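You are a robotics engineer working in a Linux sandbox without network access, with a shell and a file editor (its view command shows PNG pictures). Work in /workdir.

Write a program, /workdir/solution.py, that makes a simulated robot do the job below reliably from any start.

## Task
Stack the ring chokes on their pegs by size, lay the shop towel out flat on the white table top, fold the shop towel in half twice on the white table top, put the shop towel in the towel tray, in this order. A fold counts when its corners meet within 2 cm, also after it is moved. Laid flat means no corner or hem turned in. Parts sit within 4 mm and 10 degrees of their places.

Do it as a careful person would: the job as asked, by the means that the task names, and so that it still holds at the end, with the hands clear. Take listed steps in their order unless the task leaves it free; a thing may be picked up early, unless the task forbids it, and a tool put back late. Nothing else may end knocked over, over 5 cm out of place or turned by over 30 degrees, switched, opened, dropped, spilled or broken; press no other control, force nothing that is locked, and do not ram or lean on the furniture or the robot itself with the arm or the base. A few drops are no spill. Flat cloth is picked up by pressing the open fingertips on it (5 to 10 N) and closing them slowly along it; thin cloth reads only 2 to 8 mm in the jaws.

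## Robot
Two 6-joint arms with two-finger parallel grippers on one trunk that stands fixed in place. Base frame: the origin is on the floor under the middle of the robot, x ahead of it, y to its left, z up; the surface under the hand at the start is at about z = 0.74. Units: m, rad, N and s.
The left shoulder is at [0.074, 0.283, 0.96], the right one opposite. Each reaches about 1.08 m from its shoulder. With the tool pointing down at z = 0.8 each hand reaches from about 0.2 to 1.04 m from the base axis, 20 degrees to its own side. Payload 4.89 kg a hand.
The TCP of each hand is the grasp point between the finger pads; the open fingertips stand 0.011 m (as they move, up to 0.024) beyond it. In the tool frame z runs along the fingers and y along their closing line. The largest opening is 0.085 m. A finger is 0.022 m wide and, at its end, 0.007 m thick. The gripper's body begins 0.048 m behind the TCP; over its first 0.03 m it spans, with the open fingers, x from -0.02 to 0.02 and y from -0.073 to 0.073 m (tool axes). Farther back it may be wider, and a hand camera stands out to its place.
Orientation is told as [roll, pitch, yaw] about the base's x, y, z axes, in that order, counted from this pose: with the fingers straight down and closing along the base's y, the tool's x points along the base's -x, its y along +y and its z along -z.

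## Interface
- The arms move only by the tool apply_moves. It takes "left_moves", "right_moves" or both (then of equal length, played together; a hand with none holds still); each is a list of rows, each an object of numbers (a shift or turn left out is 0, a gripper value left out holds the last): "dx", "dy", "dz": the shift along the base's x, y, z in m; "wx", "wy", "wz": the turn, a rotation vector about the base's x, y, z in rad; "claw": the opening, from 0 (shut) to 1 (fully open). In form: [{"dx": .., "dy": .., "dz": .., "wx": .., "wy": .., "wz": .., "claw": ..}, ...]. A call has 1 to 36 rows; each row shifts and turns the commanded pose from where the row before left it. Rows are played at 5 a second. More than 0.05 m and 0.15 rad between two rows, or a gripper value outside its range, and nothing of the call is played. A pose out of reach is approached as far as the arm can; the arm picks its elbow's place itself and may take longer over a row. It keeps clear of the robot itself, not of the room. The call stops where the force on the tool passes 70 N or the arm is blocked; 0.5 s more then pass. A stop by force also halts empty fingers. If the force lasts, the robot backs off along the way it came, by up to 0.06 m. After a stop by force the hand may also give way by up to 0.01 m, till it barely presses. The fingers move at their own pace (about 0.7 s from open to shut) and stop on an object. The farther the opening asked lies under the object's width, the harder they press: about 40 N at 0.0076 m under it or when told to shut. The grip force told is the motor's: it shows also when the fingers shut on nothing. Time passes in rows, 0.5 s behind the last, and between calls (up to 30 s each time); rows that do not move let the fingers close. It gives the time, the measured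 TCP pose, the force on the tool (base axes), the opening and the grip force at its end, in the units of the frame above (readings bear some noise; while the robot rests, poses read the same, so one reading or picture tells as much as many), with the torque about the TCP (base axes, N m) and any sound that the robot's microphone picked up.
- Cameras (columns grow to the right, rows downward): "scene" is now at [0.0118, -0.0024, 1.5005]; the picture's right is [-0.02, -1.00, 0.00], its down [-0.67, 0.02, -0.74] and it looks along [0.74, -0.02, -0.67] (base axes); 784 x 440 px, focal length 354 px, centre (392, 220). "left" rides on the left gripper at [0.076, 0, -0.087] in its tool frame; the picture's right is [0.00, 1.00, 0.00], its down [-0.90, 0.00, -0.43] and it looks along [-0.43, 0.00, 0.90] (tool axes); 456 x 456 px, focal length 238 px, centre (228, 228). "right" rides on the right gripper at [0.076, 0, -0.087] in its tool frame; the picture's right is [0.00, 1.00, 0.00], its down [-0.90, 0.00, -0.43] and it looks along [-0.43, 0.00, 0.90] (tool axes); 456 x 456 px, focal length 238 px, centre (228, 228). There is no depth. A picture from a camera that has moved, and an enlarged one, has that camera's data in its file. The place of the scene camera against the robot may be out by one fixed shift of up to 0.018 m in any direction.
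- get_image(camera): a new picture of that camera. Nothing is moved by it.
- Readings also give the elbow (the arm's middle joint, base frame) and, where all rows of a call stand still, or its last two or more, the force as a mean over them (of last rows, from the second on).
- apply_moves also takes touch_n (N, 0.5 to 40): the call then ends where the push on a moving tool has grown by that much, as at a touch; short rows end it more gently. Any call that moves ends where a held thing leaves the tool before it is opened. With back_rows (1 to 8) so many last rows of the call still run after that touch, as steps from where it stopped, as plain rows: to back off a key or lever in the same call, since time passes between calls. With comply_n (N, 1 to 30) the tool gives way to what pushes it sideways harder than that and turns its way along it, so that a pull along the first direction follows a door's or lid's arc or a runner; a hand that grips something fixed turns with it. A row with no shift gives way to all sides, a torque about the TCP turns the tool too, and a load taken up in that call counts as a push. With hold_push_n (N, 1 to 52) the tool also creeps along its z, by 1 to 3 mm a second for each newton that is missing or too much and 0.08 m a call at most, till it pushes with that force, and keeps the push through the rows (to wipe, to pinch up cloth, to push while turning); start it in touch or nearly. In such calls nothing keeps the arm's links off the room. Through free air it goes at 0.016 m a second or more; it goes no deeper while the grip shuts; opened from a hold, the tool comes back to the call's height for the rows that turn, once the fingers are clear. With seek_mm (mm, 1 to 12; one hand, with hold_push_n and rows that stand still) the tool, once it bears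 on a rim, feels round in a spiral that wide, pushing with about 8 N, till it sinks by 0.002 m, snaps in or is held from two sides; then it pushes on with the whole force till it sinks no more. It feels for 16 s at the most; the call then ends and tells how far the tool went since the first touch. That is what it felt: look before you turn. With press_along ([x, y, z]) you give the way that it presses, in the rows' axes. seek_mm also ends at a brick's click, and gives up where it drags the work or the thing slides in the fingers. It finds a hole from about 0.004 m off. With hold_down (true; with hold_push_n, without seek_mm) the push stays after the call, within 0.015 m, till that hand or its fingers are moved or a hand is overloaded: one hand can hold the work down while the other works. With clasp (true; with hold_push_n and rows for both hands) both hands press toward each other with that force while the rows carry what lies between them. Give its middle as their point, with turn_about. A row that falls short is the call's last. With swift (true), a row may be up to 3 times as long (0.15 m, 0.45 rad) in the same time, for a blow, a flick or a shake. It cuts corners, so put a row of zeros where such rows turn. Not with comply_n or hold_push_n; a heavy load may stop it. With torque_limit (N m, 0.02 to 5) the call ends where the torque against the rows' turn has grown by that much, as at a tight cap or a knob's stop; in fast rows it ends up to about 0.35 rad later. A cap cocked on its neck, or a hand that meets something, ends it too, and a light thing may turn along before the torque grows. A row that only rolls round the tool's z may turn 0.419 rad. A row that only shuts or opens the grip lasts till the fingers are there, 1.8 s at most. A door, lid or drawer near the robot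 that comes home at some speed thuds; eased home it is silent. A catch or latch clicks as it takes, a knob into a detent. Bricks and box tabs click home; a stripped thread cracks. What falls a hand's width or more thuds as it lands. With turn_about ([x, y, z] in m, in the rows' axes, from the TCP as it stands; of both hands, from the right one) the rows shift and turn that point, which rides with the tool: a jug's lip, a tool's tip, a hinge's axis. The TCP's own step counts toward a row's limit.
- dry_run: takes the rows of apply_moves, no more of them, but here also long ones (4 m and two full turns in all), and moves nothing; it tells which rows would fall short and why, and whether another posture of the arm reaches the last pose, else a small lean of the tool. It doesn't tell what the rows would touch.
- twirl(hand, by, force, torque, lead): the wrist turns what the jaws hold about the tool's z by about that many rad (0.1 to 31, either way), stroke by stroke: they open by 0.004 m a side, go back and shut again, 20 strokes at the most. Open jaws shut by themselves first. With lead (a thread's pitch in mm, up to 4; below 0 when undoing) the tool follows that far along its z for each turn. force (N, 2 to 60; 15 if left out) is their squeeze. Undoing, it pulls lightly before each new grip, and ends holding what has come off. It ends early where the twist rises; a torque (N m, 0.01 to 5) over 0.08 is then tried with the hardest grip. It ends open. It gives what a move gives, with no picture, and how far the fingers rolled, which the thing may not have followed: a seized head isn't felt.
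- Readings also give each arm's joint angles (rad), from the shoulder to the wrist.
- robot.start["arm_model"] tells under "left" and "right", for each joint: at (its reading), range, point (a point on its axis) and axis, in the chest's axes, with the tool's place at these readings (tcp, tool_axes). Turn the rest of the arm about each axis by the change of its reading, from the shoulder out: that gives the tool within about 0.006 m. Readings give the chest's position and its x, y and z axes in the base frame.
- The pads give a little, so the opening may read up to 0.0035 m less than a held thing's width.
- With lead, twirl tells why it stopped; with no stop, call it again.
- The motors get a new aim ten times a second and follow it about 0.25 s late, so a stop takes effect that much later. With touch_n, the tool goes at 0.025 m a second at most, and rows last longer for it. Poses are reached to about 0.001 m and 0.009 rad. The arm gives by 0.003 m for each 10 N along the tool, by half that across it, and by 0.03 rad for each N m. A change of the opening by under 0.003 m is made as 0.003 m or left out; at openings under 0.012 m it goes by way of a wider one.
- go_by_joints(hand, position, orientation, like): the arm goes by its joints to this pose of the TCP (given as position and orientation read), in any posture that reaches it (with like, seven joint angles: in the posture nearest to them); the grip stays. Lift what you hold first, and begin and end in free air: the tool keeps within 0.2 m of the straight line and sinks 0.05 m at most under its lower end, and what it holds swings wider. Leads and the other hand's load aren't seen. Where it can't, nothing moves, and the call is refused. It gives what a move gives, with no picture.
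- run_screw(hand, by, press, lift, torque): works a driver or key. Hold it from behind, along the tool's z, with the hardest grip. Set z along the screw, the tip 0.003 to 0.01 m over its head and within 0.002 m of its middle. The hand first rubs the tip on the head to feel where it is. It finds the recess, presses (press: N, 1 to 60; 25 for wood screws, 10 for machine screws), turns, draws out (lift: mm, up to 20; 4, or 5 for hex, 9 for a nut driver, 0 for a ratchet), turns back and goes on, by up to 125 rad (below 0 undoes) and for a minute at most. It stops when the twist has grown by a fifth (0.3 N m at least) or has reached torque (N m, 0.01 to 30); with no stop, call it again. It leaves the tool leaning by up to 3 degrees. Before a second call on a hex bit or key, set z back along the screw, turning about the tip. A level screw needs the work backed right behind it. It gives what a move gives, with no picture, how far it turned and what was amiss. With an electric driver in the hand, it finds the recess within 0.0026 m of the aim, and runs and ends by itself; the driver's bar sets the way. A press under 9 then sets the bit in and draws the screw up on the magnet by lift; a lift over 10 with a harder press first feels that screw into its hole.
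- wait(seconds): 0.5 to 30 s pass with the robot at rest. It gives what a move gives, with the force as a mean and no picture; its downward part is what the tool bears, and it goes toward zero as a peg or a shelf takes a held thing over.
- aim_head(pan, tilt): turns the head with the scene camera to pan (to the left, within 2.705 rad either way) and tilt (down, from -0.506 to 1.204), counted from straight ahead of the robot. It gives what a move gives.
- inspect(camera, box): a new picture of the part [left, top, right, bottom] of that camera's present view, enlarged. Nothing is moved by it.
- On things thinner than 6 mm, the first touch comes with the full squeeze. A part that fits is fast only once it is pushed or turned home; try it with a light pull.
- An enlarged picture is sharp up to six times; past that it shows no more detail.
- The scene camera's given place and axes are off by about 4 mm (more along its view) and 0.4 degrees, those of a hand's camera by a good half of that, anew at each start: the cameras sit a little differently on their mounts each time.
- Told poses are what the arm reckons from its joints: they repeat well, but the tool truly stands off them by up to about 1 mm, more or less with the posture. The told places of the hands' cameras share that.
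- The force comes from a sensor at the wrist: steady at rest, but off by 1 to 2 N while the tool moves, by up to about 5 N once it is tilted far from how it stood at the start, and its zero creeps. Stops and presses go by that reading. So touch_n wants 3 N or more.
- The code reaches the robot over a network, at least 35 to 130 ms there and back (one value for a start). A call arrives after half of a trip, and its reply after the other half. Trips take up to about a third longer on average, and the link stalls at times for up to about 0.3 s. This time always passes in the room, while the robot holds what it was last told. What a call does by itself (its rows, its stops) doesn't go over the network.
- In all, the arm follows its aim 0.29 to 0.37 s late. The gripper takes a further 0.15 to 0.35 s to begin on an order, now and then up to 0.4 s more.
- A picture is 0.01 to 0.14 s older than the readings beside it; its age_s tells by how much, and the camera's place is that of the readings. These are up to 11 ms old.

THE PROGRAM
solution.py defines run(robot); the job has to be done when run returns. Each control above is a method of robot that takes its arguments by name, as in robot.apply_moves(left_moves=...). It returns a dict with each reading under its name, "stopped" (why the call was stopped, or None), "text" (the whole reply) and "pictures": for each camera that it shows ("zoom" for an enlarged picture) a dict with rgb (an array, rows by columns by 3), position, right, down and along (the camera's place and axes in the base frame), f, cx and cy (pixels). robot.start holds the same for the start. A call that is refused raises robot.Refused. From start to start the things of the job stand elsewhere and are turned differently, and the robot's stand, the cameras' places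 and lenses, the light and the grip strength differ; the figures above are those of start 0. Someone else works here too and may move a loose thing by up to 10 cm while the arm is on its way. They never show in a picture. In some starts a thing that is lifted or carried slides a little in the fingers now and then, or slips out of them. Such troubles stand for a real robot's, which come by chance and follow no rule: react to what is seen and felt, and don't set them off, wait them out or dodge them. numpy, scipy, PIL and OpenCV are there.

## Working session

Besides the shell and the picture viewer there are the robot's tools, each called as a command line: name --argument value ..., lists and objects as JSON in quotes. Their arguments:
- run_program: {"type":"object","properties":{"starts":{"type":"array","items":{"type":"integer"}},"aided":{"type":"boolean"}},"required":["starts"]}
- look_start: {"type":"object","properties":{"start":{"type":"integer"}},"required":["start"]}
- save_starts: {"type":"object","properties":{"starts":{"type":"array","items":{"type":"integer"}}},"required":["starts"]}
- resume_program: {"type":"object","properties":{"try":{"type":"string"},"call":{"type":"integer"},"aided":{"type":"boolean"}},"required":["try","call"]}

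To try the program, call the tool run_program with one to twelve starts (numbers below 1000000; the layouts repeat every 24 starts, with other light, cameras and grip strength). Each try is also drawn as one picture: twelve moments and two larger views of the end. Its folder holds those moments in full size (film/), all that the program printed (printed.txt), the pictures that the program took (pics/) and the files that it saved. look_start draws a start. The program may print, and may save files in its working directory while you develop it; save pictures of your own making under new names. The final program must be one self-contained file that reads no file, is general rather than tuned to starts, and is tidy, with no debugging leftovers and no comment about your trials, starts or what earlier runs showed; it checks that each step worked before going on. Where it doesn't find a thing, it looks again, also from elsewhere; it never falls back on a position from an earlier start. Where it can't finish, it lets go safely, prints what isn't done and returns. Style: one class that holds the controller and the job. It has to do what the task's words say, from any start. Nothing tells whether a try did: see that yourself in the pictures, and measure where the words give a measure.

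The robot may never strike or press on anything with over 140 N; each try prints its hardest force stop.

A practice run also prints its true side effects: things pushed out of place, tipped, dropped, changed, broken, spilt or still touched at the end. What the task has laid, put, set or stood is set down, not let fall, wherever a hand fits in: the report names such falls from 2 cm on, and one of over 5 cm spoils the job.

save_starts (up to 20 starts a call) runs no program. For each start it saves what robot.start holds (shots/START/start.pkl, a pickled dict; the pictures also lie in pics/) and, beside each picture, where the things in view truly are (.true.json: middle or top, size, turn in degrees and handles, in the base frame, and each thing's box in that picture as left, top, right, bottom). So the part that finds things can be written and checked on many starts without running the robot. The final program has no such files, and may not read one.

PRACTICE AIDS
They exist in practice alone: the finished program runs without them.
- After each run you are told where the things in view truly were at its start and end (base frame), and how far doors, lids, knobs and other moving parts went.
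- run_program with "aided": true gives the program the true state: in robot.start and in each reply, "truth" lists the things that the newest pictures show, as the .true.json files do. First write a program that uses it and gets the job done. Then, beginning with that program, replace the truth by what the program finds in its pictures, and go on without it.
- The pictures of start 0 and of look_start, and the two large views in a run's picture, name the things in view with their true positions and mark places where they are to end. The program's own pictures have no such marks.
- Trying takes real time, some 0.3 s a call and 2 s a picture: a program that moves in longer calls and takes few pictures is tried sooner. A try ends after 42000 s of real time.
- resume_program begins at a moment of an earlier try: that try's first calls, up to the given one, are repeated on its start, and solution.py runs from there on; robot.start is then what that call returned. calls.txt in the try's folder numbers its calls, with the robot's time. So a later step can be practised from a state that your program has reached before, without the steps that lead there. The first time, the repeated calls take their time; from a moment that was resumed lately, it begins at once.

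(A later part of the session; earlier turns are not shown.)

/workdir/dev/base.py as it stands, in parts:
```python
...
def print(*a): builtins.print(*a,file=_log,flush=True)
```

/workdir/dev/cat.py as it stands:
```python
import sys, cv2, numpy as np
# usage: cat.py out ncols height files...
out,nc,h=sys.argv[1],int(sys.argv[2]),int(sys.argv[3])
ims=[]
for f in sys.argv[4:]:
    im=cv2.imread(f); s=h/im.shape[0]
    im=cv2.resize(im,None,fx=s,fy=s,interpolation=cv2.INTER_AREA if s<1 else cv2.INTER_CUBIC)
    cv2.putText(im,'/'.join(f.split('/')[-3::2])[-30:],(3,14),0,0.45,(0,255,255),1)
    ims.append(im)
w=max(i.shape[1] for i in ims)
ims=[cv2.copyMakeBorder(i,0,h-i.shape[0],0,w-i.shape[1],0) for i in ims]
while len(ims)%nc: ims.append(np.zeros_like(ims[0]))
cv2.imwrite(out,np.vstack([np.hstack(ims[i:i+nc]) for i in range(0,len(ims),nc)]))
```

run_program --starts '[4,9,18,23,1]' --aided true

```text
start 4: the program ran to its end; ended at 56 s after 48 calls; force stops 0; side effects: none; picture: runs/007_start4/film.png
truly, at the start (base frame, m): large ring choke middle [0.645, 0.464, 0.749], turned -91.0 degrees; large ring choke middle [0.804, 0.404, 0.749], turned 80.0 degrees; large ring choke middle [0.718, 0.059, 0.749], turned -81.0 degrees; medium ring choke middle [0.73, 0.287, 0.748], turned -63.0 degrees; medium ring choke middle [0.845, 0.065, 0.748], turned -87.0 degrees; medium ring choke middle [1.008, 0.353, 0.748], turned 151.0 degrees; small ring choke middle [0.792, 0.152, 0.746], turned -79.0 degrees; small ring choke middle [0.828, 0.323, 0.746], turned 46.0 degrees; small ring choke middle [0.776, 0.222, 0.746], turned -97.0 degrees; shop towel middle [0.836, -0.093, 0.746], its own corners [[0.644, -0.02, 0.741], [0.707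, -0.248, 0.741], [1.028, -0.18, 0.741], [0.975, 0.033, 0.741]], 46% lying open; white table top top [0.89, -0.13, 0.74], turned -90.0 degrees; towel tray top [0.795, -0.535, 0.744], turned -90.0 degrees; towel tray middle [0.795, -0.535, 0.757], turned -90.0 degrees
truly, at the end (base frame, m): large ring choke middle [0.644, 0.464, 0.749], turned -91.0 degrees; large ring choke middle [0.804, 0.404, 0.749], turned 80.0 degrees; large ring choke middle [0.718, 0.059, 0.749], turned -81.0 degrees; medium ring choke middle [0.73, 0.287, 0.748], turned -63.0 degrees; medium ring choke middle [0.845, 0.065, 0.748], turned -87.0 degrees; medium ring choke middle [1.008, 0.353, 0.748], turned 151.0 degrees; small ring choke middle [0.792, 0.152, 0.746], turned -79.0 degrees; small ring choke middle [0.828, 0.323, 0.746], turned 46.0 degrees; small ring choke middle [0.777, 0.221, 0.746], turned -97.0 degrees; shop towel middle [0.836, -0.093, 0.746], its own corners [[0.644, -0.02, 0.741], [0.707, -0.248, 0.741], [1.028, -0.18, 0.741], [0.975, 0.033, 0.741]], 46% lying open; white table top top [0.89, -0.13, 0.74], turned -90.0 degrees; towel tray top [0.795, -0.535, 0.744], turned -90.0 degrees

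start 9: the program ran to its end; ended at 58 s after 48 calls; force stops 0; side effects: none; picture: runs/007_start9/film.png
truly, at the start (base frame, m): large ring choke middle [0.674, 0.416, 0.749], turned -27.0 degrees; large ring choke middle [0.78, 0.309, 0.749], turned 155.0 degrees; large ring choke middle [0.864, 0.106, 0.749], turned -104.0 degrees; medium ring choke middle [0.7, 0.319, 0.748], turned -95.0 degrees; medium ring choke middle [0.779, 0.178, 0.748], turned -88.0 degrees; medium ring choke middle [0.944, 0.416, 0.748], turned -73.0 degrees; small ring choke middle [0.665, 0.049, 0.746], turned 4.0 degrees; small ring choke middle [0.771, 0.377, 0.746], turned -180.0 degrees; small ring choke middle [0.856, 0.253, 0.746], turned -158.0 degrees; shop towel middle [0.821, -0.153, 0.746], its own corners [[0.628, -0.082, 0.741], [0.694, -0.309, 0.741], [1.013, -0.237, 0.741], [0.958, -0.026, 0.741]], 46% lying open; white table top top [0.89, -0.13, 0.74], turned -90.0 degrees; towel tray top [0.795, -0.535, 0.744], turned -90.0 degrees; towel tray middle [0.795, -0.535, 0.757], turned -90.0 degrees
truly, at the end (base frame, m): large ring choke middle [0.675, 0.415, 0.749], turned -27.0 degrees; large ring choke middle [0.78, 0.309, 0.749], turned 155.0 degrees; large ring choke middle [0.864, 0.106, 0.749], turned -104.0 degrees; medium ring choke middle [0.7, 0.319, 0.748], turned -95.0 degrees; medium ring choke middle [0.779, 0.178, 0.748], turned -88.0 degrees; medium ring choke middle [0.944, 0.416, 0.748], turned -73.0 degrees; small ring choke middle [0.665, 0.049, 0.746], turned 5.0 degrees; small ring choke middle [0.771, 0.377, 0.746], turned -180.0 degrees; small ring choke middle [0.856, 0.253, 0.746], turned -158.0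 degrees; shop towel middle [0.821, -0.153, 0.746], its own corners [[0.628, -0.082, 0.741], [0.694, -0.309, 0.741], [1.013, -0.237, 0.741], [0.958, -0.026, 0.741]], 46% lying open; white table top top [0.89, -0.13, 0.74], turned -90.0 degrees; towel tray top [0.795, -0.535, 0.744], turned -90.0 degrees

start 18: the program ran to its end; ended at 62 s after 48 calls; force stops 0; side effects: none; picture: runs/007_start18/film.png
truly, at the start (base frame, m): large ring choke middle [0.746, 0.45, 0.749], turned -136.0 degrees; large ring choke middle [0.657, 0.201, 0.749], turned 10.0 degrees; large ring choke middle [0.842, 0.153, 0.749], turned 131.0 degrees; medium ring choke middle [0.642, 0.297, 0.748], turned -137.0 degrees; medium ring choke middle [0.824, 0.065, 0.748], turned 116.0 degrees; medium ring choke middle [0.733, 0.228, 0.748], turned -178.0 degrees; small ring choke middle [0.651, 0.132, 0.746], turned -169.0 degrees; small ring choke middle [0.721, 0.297, 0.746], turned -65.0 degrees; small ring choke middle [0.83, 0.306, 0.746], turned -179.0 degrees; shop towel middle [0.862, -0.11, 0.746], its own corners [[0.669, -0.04, 0.741], [0.735, -0.266, 0.741], [1.055, -0.192, 0.741], [0.998, 0.017, 0.741]], 46% lying open; white table top top [0.89, -0.13, 0.74], turned -90.0 degrees; towel tray top [0.795, -0.535, 0.744], turned -90.0 degrees; towel tray middle [0.795, -0.535, 0.757], turned -90.0 degrees
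truly, at the end (base frame, m): large ring choke middle [0.746, 0.45, 0.749], turned -136.0 degrees; large ring choke middle [0.657, 0.201, 0.749], turned 10.0 degrees; large ring choke middle [0.842, 0.153, 0.749], turned 131.0 degrees; medium ring choke middle [0.642, 0.297, 0.748], turned -137.0 degrees; medium ring choke middle [0.824, 0.065, 0.748], turned 116.0 degrees; medium ring choke middle [0.733, 0.228, 0.748], turned -178.0 degrees; small ring choke middle [0.65, 0.132, 0.746], turned -169.0 degrees; small ring choke middle [0.721, 0.297, 0.746], turned -65.0 degrees; small ring choke middle [0.83, 0.306, 0.746], turned -179.0 degrees; shop towel middle [0.862, -0.11, 0.746], its own corners [[0.669, -0.04, 0.741], [0.735, -0.266, 0.741], [1.055, -0.192, 0.741], [0.998, 0.017, 0.741]], 46% lying open; white table top top [0.89, -0.13, 0.74], turned -90.0 degrees; towel tray top [0.795, -0.535, 0.744], turned -90.0 degrees

start 23: the program ran to its end; ended at 62 s after 48 calls; force stops 0; side effects: none; picture: runs/007_start23/film.png
truly, at the start (base frame, m): large ring choke middle [0.703, 0.489, 0.749], turned -166.0 degrees; large ring choke middle [0.723, 0.301, 0.749], turned -103.0 degrees; large ring choke middle [0.897, 0.106, 0.749], turned -62.0 degrees; medium ring choke middle [0.647, 0.312, 0.748], turned 90.0 degrees; medium ring choke middle [0.781, 0.112, 0.748], turned -71.0 degrees; medium ring choke middle [0.863, 0.433, 0.748], turned -146.0 degrees; small ring choke middle [0.703, 0.138, 0.746], turned 145.0 degrees; small ring choke middle [0.789, 0.416, 0.746], turned -131.0 degrees; small ring choke middle [0.798, 0.318, 0.746], turned 24.0 degrees; shop towel middle [0.806, -0.041, 0.747], its own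 corners [[0.603, -0.006, 0.741], [0.714, -0.22, 0.741], [1.012, -0.089, 0.742], [0.928, 0.098, 0.758]], 46% lying open; white table top top [0.89, -0.08, 0.74], turned -90.0 degrees; towel tray top [0.795, -0.485, 0.744], turned -90.0 degrees
truly, at the end (base frame, m): large ring choke middle [0.704, 0.489, 0.749], turned -166.0 degrees; large ring choke middle [0.723, 0.301, 0.749], turned -103.0 degrees; large ring choke middle [0.897, 0.106, 0.749], turned -62.0 degrees; medium ring choke middle [0.647, 0.312, 0.748], turned 90.0 degrees; medium ring choke middle [0.781, 0.112, 0.748], turned -71.0 degrees; medium ring choke middle [0.863, 0.433, 0.748], turned -146.0 degrees; small ring choke middle [0.703, 0.137, 0.746], turned 145.0 degrees; small ring choke middle [0.789, 0.416, 0.746], turned -131.0 degrees; small ring choke middle [0.798, 0.318, 0.746], turned 24.0 degrees; shop towel middle [0.806, -0.041, 0.747], its own corners [[0.603, -0.006, 0.741], [0.714, -0.22, 0.741], [1.012, -0.089, 0.742], [0.928, 0.098, 0.758]], 46% lying open; white table top top [0.89, -0.08, 0.74], turned -90.0 degrees; towel tray top [0.795, -0.485, 0.744], turned -90.0 degrees

start 1: the program ran to its end; ended at 61 s after 48 calls; force stops 0; side effects: none; picture: runs/007_start1/film.png
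truly, at the start (base frame, m): large ring choke middle [0.63, 0.366, 0.749], turned -155.0 degrees; large ring choke middle [0.758, 0.3, 0.749], turned -113.0 degrees; large ring choke middle [0.874, 0.083, 0.749], turned 127.0 degrees; medium ring choke middle [0.66, 0.263, 0.748], turned 169.0 degrees; medium ring choke middle [0.788, 0.036, 0.748], turned -74.0 degrees; medium ring choke middle [0.912, 0.418, 0.748], turned 142.0 degrees; small ring choke middle [0.708, 0.035, 0.746], turned -167.0 degrees; small ring choke middle [0.785, 0.432, 0.746], turned 108.0 degrees; small ring choke middle [0.762, 0.222, 0.746], turned -146.0 degrees; shop towel middle [0.813, -0.123, 0.747], its own corners [[0.66, 0.015, 0.741], [0.637, -0.218, 0.741], [0.959, -0.277, 0.741], [0.988, -0.056, 0.741]], 45% lying open; white table top top [0.89, -0.13, 0.74], turned -90.0 degrees; towel tray top [0.795, -0.535, 0.744], turned -90.0 degrees
truly, at the end (base frame, m): large ring choke middle [0.63, 0.367, 0.749], turned -156.0 degrees; large ring choke middle [0.758, 0.3, 0.749], turned -113.0 degrees; large ring choke middle [0.874, 0.083, 0.749], turned 127.0 degrees; medium ring choke middle [0.66, 0.263, 0.748], turned 169.0 degrees; medium ring choke middle [0.788, 0.036, 0.748], turned -74.0 degrees; medium ring choke middle [0.912, 0.418, 0.748], turned 142.0 degrees; small ring choke middle [0.699, 0.035, 0.746], turned -163.0 degrees; small ring choke middle [0.762, 0.222, 0.746], turned -146.0 degrees; shop towel middle [0.813, -0.123, 0.747], its own corners [[0.656, 0.002, 0.741], [0.637, -0.218, 0.741], [0.959, -0.277, 0.741], [0.988, -0.056, 0.741]], 45% lying open; white table top top [0.89, -0.13, 0.74], turned -90.0 degrees; towel tray top [0.795,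 -0.535, 0.744], turned -90.0 degrees
```

```bash
cd /workdir; cat runs/007_start9/log.txt; F=($(ls runs/007_start18/pics/*zoom.png)); python3 dev/cat.py dev/v.png 4 400 ${F[@]:2:11};  python3 dev/cat.py dev/v2.png 2 440 ${F[0]} ${F[1]} $(ls runs/007_start23/pics/*zoom.png | head -2)
```

```text
   left hand out of reach, approached as far as the arm can: row 11 (row 11: joint 6 at its end (1 is at the shoulder); short by 0.002 m and 0.07 rad)
   left hand out of reach, approached as far as the arm can: row 1 (row 1: joint 6 at its end (1 is at the shoulder); short by 0.024 m and 0.122 rad)
  stopped: stopped in row 7 (left hand): the force on the tool changed by as much as was asked; the commanded pose now lies on the row's line, as far along as the tool got
touch left t 20.6 [0.6652, 0.0487, 0.7607] [0.003, 0.0, 1.573] F [-0.8, -0.2, 2.0] w 0.0513 g 0.0
grip left t 23.8 [0.665, 0.0488, 0.7664] [0.003, -0.002, 1.573] F [0.1, 0.3, 0.4] w 0.0345 g 33.0
up left t 25.2 [0.6645, 0.0489, 0.8495] [0.005, -0.002, 1.573] F [-0.9, 0.2, -0.6] w 0.0345 g 32.7
low left t 26.5 [0.6654, 0.0495, 0.7736] [0.003, 0.0, 1.573] F [-0.2, -0.1, 0.5] w 0.0345 g 33.2
  stopped: stopped in row 5 (left hand): the force on the tool changed by as much as was asked; the commanded pose now lies on the row's line, as far along as the tool got
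down left t 28.2 [0.6653, 0.0491, 0.7663] [0.005, -0.002, 1.573] F [-0.5, -0.3, 1.3] w 0.0345 g 32.6
 left t 30.9 [0.6646, 0.0493, 0.85] [0.005, 0.0, 1.573] F [-0.1, -0.7, 1.1] w 0.0513 g 0.1
   left hand out of reach, approached as far as the arm can: row 11 (row 11: joint 6 at its end (1 is at the shoulder); short by 0.014 m and 0.14 rad)
  stopped: stopped in row 7 (left hand): the force on the tool changed by as much as was asked; the commanded pose now lies on the row's line, as far along as the tool got
touch left t 40.8 [0.6749, 0.4156, 0.7554] [0.0, 0.0, 1.573] F [0.1, 0.2, 1.9] w 0.0725 g 0.1
grip left t 43.8 [0.6736, 0.4165, 0.7613] [-0.002, 0.0, 1.573] F [-0.5, -0.2, 0.2] w 0.0548 g 32.2
up left t 45.2 [0.6735, 0.4157, 0.8502] [-0.002, 0.0, 1.573] F [-0.1, 0.3, -1.3] w 0.0548 g 32.4
low left t 46.7 [0.6746, 0.416, 0.7677] [-0.004, 0.0, 1.573] F [-0.6, 0.7, -0.5] w 0.0548 g 32.5
  stopped: stopped in row 5 (left hand): the force on the tool changed by as much as was asked; the commanded pose now lies on the row's line, as far along as the tool got
down left t 48.2 [0.6745, 0.4158, 0.7612] [-0.002, 0.0, 1.573] F [0.8, -0.2, 1.0] w 0.0548 g 32.7
 left t 50.9 [0.6735, 0.4164, 0.85] [-0.002, 0.0, 1.573] F [-0.4, -0.2, -0.2] w 0.0725 g 0.0
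dx left t 51.9 [0.6747, 0.4163, 0.8503] [-0.002, 0.0, 1.573] F [-0.2, -0.1, -0.4] w 0.0725 g 0.1
dx left t 52.8 [0.6758, 0.4162, 0.8503] [-0.002, 0.0, 1.573] F [0.1, -0.2, -0.3] w 0.0725 g 0.1
dx left t 53.8 [0.6767, 0.4161, 0.8501] [-0.002, 0.0, 1.573] F [0.0, 0.1, -0.2] w 0.0725 g 0.1
dx left t 54.7 [0.6778, 0.4159, 0.8501] [-0.002, 0.0, 1.573] F [-0.5, 0.2, 0.0] w 0.0725 g 0.0
0 left t 55.7 [0.6778, 0.4159, 0.8501] [-0.002, 0.0, 1.573] F [-0.4, 0.2, -0.2] w 0.0725 g 0.0
0 left t 56.6 [0.6778, 0.4159, 0.8501] [-0.002, 0.0, 1.573] F [-0.7, 0.0, -0.3] w 0.0725 g 0.1
0 left t 57.6 [0.6778, 0.4159, 0.8501] [-0.002, 0.0, 1.573] F [-0.7, 0.0, 0.1] w 0.0725 g 0.1
```

View /workdir/dev/v.png

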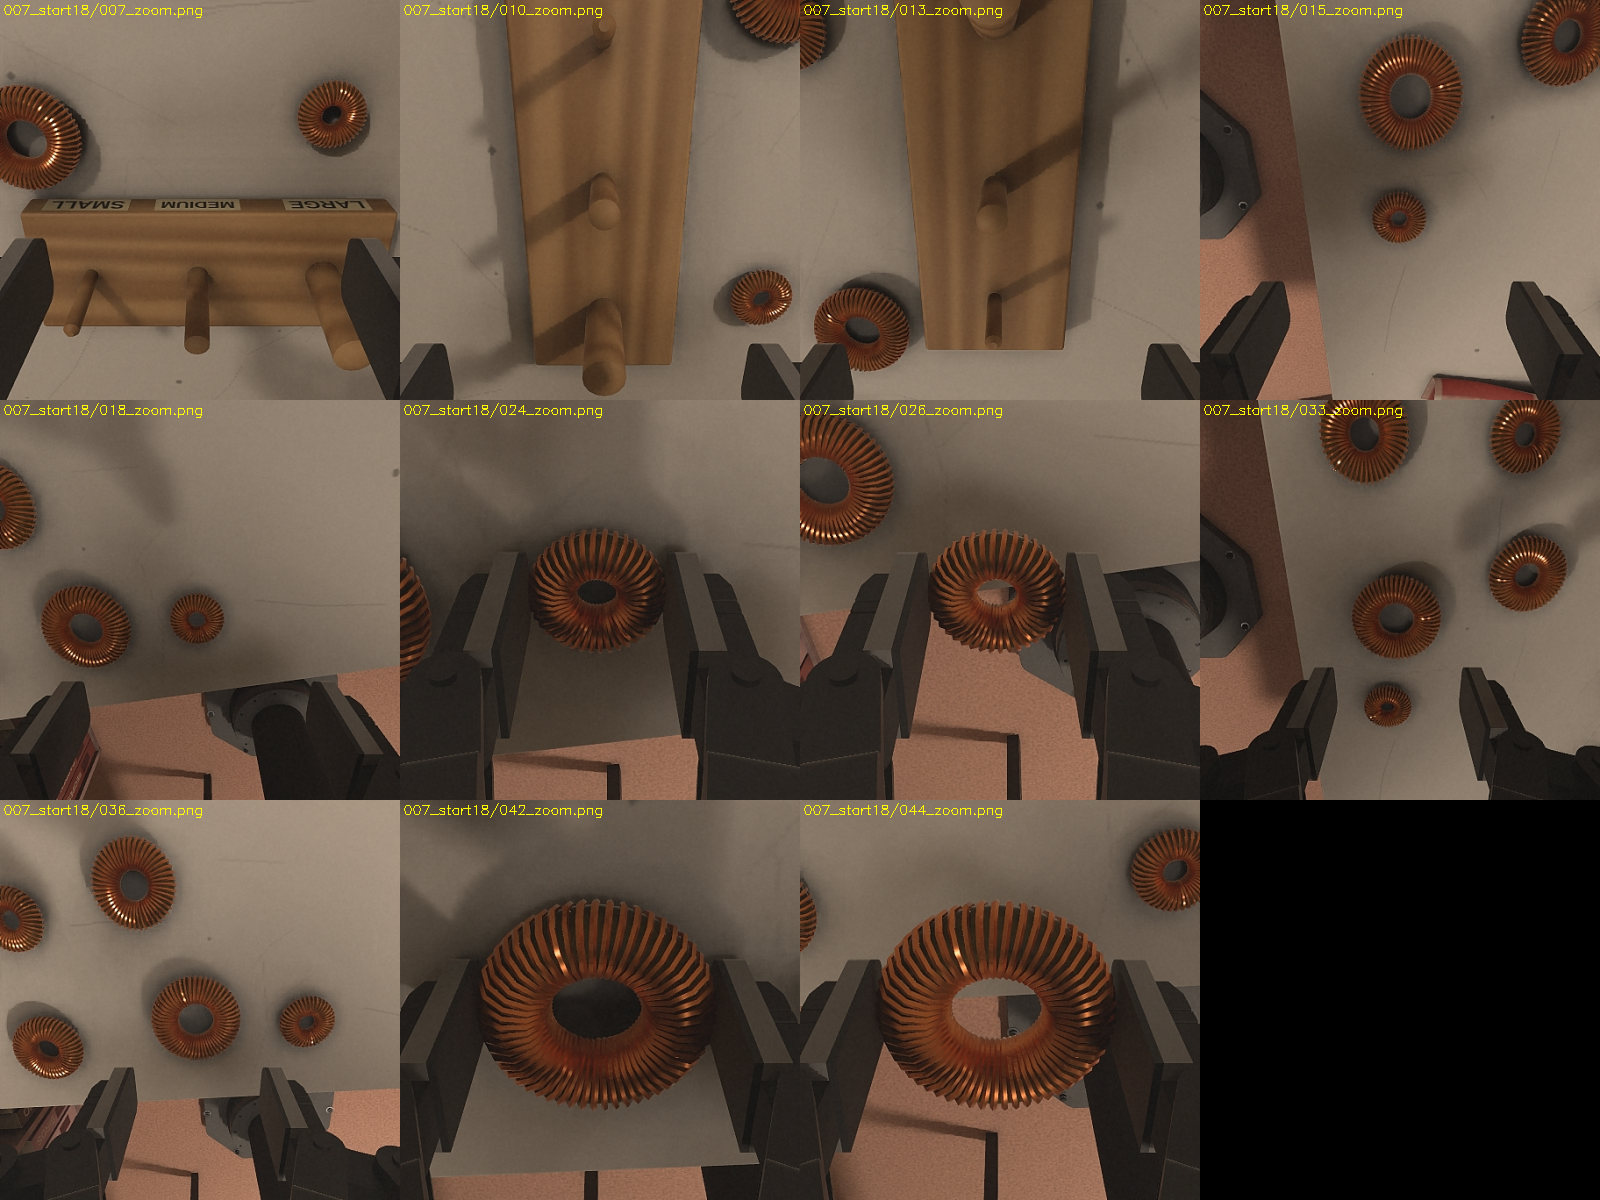

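View /workdir/dev/v2.png

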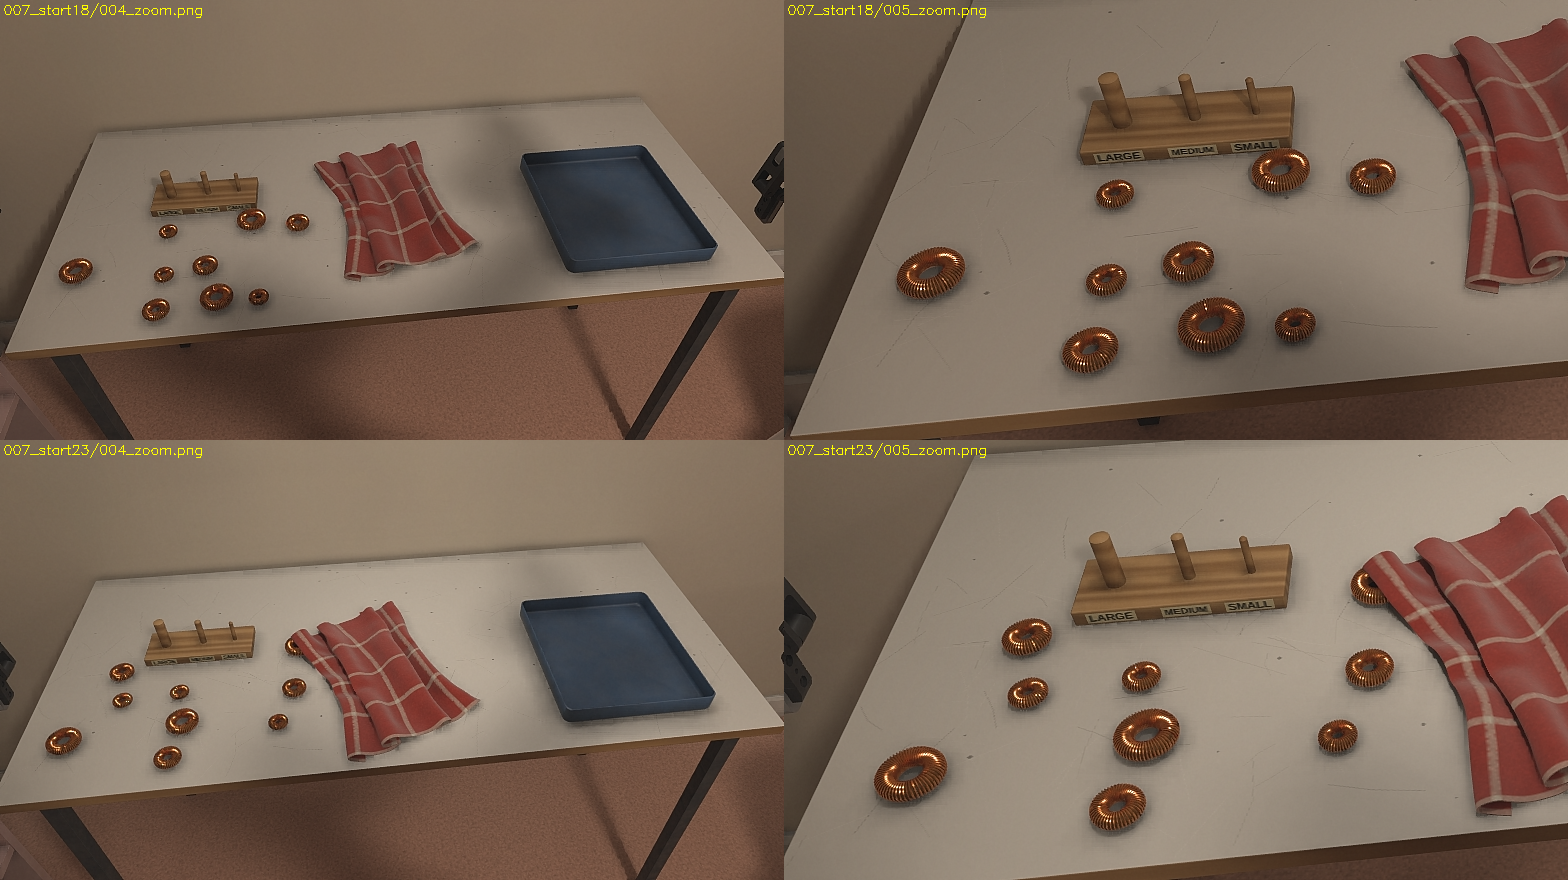

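```bash
cd /workdir
cat > dev/col.py <<'E'
import pickle, numpy as np, json, cv2
import matplotlib
E
cat > dev/col.py <<'E'
import pickle, numpy as np, json, cv2
def proj(c,P):
    d=np.asarray(P)-c['position']; z=d@c['along']
    return np.stack([c['cx']+c['f']*(d@c['right'])/z,c['cy']+c['f']*(d@c['down'])/z],-1)
def samp(c,P,im):
    uv=np.round(proj(c,P)-.5).astype(int); h,w=im.shape[:2]
    ok=(uv[:,0]>0)&(uv[:,0]<w)&(uv[:,1]>0)&(uv[:,1]<(h if w>500 else 260))
    return im[uv[ok,1],uv[ok,0]]
rng=np.random.default_rng(0)
def box(c,s): return np.array(c)+rng.uniform(-1,1,(400,3))*s
out={}
for s in range(24):
    d=pickle.load(open(f'shots/{s}/start.pkl','rb')); T=json.load(open(f'shots/{s}/pics/000_scene.true.json'))['things']
    dy=[t for t in T if 'table' in t['name']][0]['top'][1]+.13
    for cn,c in d['pictures'].items():
        im=cv2.GaussianBlur(c['rgb'].astype(np.float32),(0,0),.8)
        tb=np.median(samp(c,box([.85,-.13+dy,.74],[.24,.6,0]),im),0)
        L=np.log((im+4)/(tb+4)); F=np.dstack([L[...,0]-L[...,1],L[...,1]-L[...,2],L.max(2)])
        tw=[t for t in T if 'towel'==t['name'][-5:]][0]['centre']
        an=rng.uniform(0,7,200); rg=np.vstack([np.array(t['centre'])+np.c_[np.cos(an),np.sin(an),0*an]*t['size'][0]*.35 for t in T if 'large' in t['name']])
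        for k,P in dict(towel=box(tw,[.08,.05,0]),ring=rg,wood=box([.92,.235+dy,.758],[.025,.08,0]),tray=box([.795,-.535+dy,.744],[.1,.1,0]),floor=box([.9,0,0],[.1,.3,0]),table=box([.85,-.13+dy,.74],[.24,.6,0])).items():
            v=samp(c,P,F)
            if len(v)>150: out.setdefault((k,cn=='scene'),[]).append(np.median(v,0))
        out.setdefault(('tb',cn=='scene'),[]).append(np.r_[np.log(tb[0]/tb[1]),np.log(tb[1]/tb[2]),tb[1]/100])
np.set_printoptions(precision=2,suppress=True)
for k in sorted(out): v=np.array(out[k]); print(k,len(v),np.percentile(v,8,0),np.median(v,0),np.percentile(v,92,0))
# feature pictures
rows=[]
for f in ['runs/007_start18/pics/005_zoom.png','runs/007_start23/pics/005_zoom.png']:
    im=cv2.GaussianBlur(cv2.imread(f)[...,::-1].astype(np.float32),(0,0),1); tb=np.median(im.reshape(-1,3),0)
    L=np.log((im+4)/(tb+4)); a=L[...,0]-L[...,1]; b=L[...,1]-L[...,2]
    rows.append(np.hstack([np.clip(a*200+50,0,255),np.clip(b*250+50,0,255)]))
cv2.imwrite('dev/v.png',np.vstack(rows))
E
python3 dev/col.py
```

```text
('floor', False) 48 [-0.02 -0.01 -0.06] [-0.    0.    0.03] [0.17 0.21 0.15]
('floor', True) 24 [ 0.19  0.09 -0.21] [ 0.22  0.1  -0.11] [0.24 0.11 0.06]
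('ring', False) 27 [ 0.37  0.36 -0.38] [ 0.43  0.39 -0.24] [ 0.45  0.44 -0.05]
('ring', True) 24 [ 0.04  0.01 -0.31] [ 0.24  0.19 -0.1 ] [0.36 0.32 0.09]
('table', False) 4 [-0.12  0.01  0.01] [-0.02  0.1   0.04] [0.01 0.22 0.06]
('table', True) 24 [-0.05 -0.01 -0.05] [-0.02 -0.    0.01] [-0.01  0.01  0.07]
('tb', False) 48 [ 0.05 -0.08  0.73] [0.11 0.11 1.06] [0.26 0.15 1.35]
('tb', True) 24 [0.07 0.06 0.96] [0.11 0.11 1.13] [0.15 0.14 1.38]
('towel', False) 10 [ 0.46  0.01 -0.27] [ 0.56  0.09 -0.15] [ 0.64  0.27 -0.07]
('towel', True) 24 [ 0.43  0.01 -0.31] [ 0.48  0.02 -0.25] [ 0.51  0.03 -0.12]
('tray', False) 16 [-0.41 -0.27 -0.15] [-0.25 -0.24 -0.02] [-0.22 -0.01  0.01]
('tray', True) 24 [-0.27 -0.27 -0.23] [-0.24 -0.26 -0.18] [-0.23 -0.26 -0.06]
('wood', True) 24 [ 0.08  0.08 -0.39] [ 0.19  0.29 -0.12] [ 0.21  0.31 -0.06][ WARN:0@1.778] global loadsave.cpp:1063 imwrite_ Unsupported depth image for selected encoder is fallbacked to CV_8U.
```

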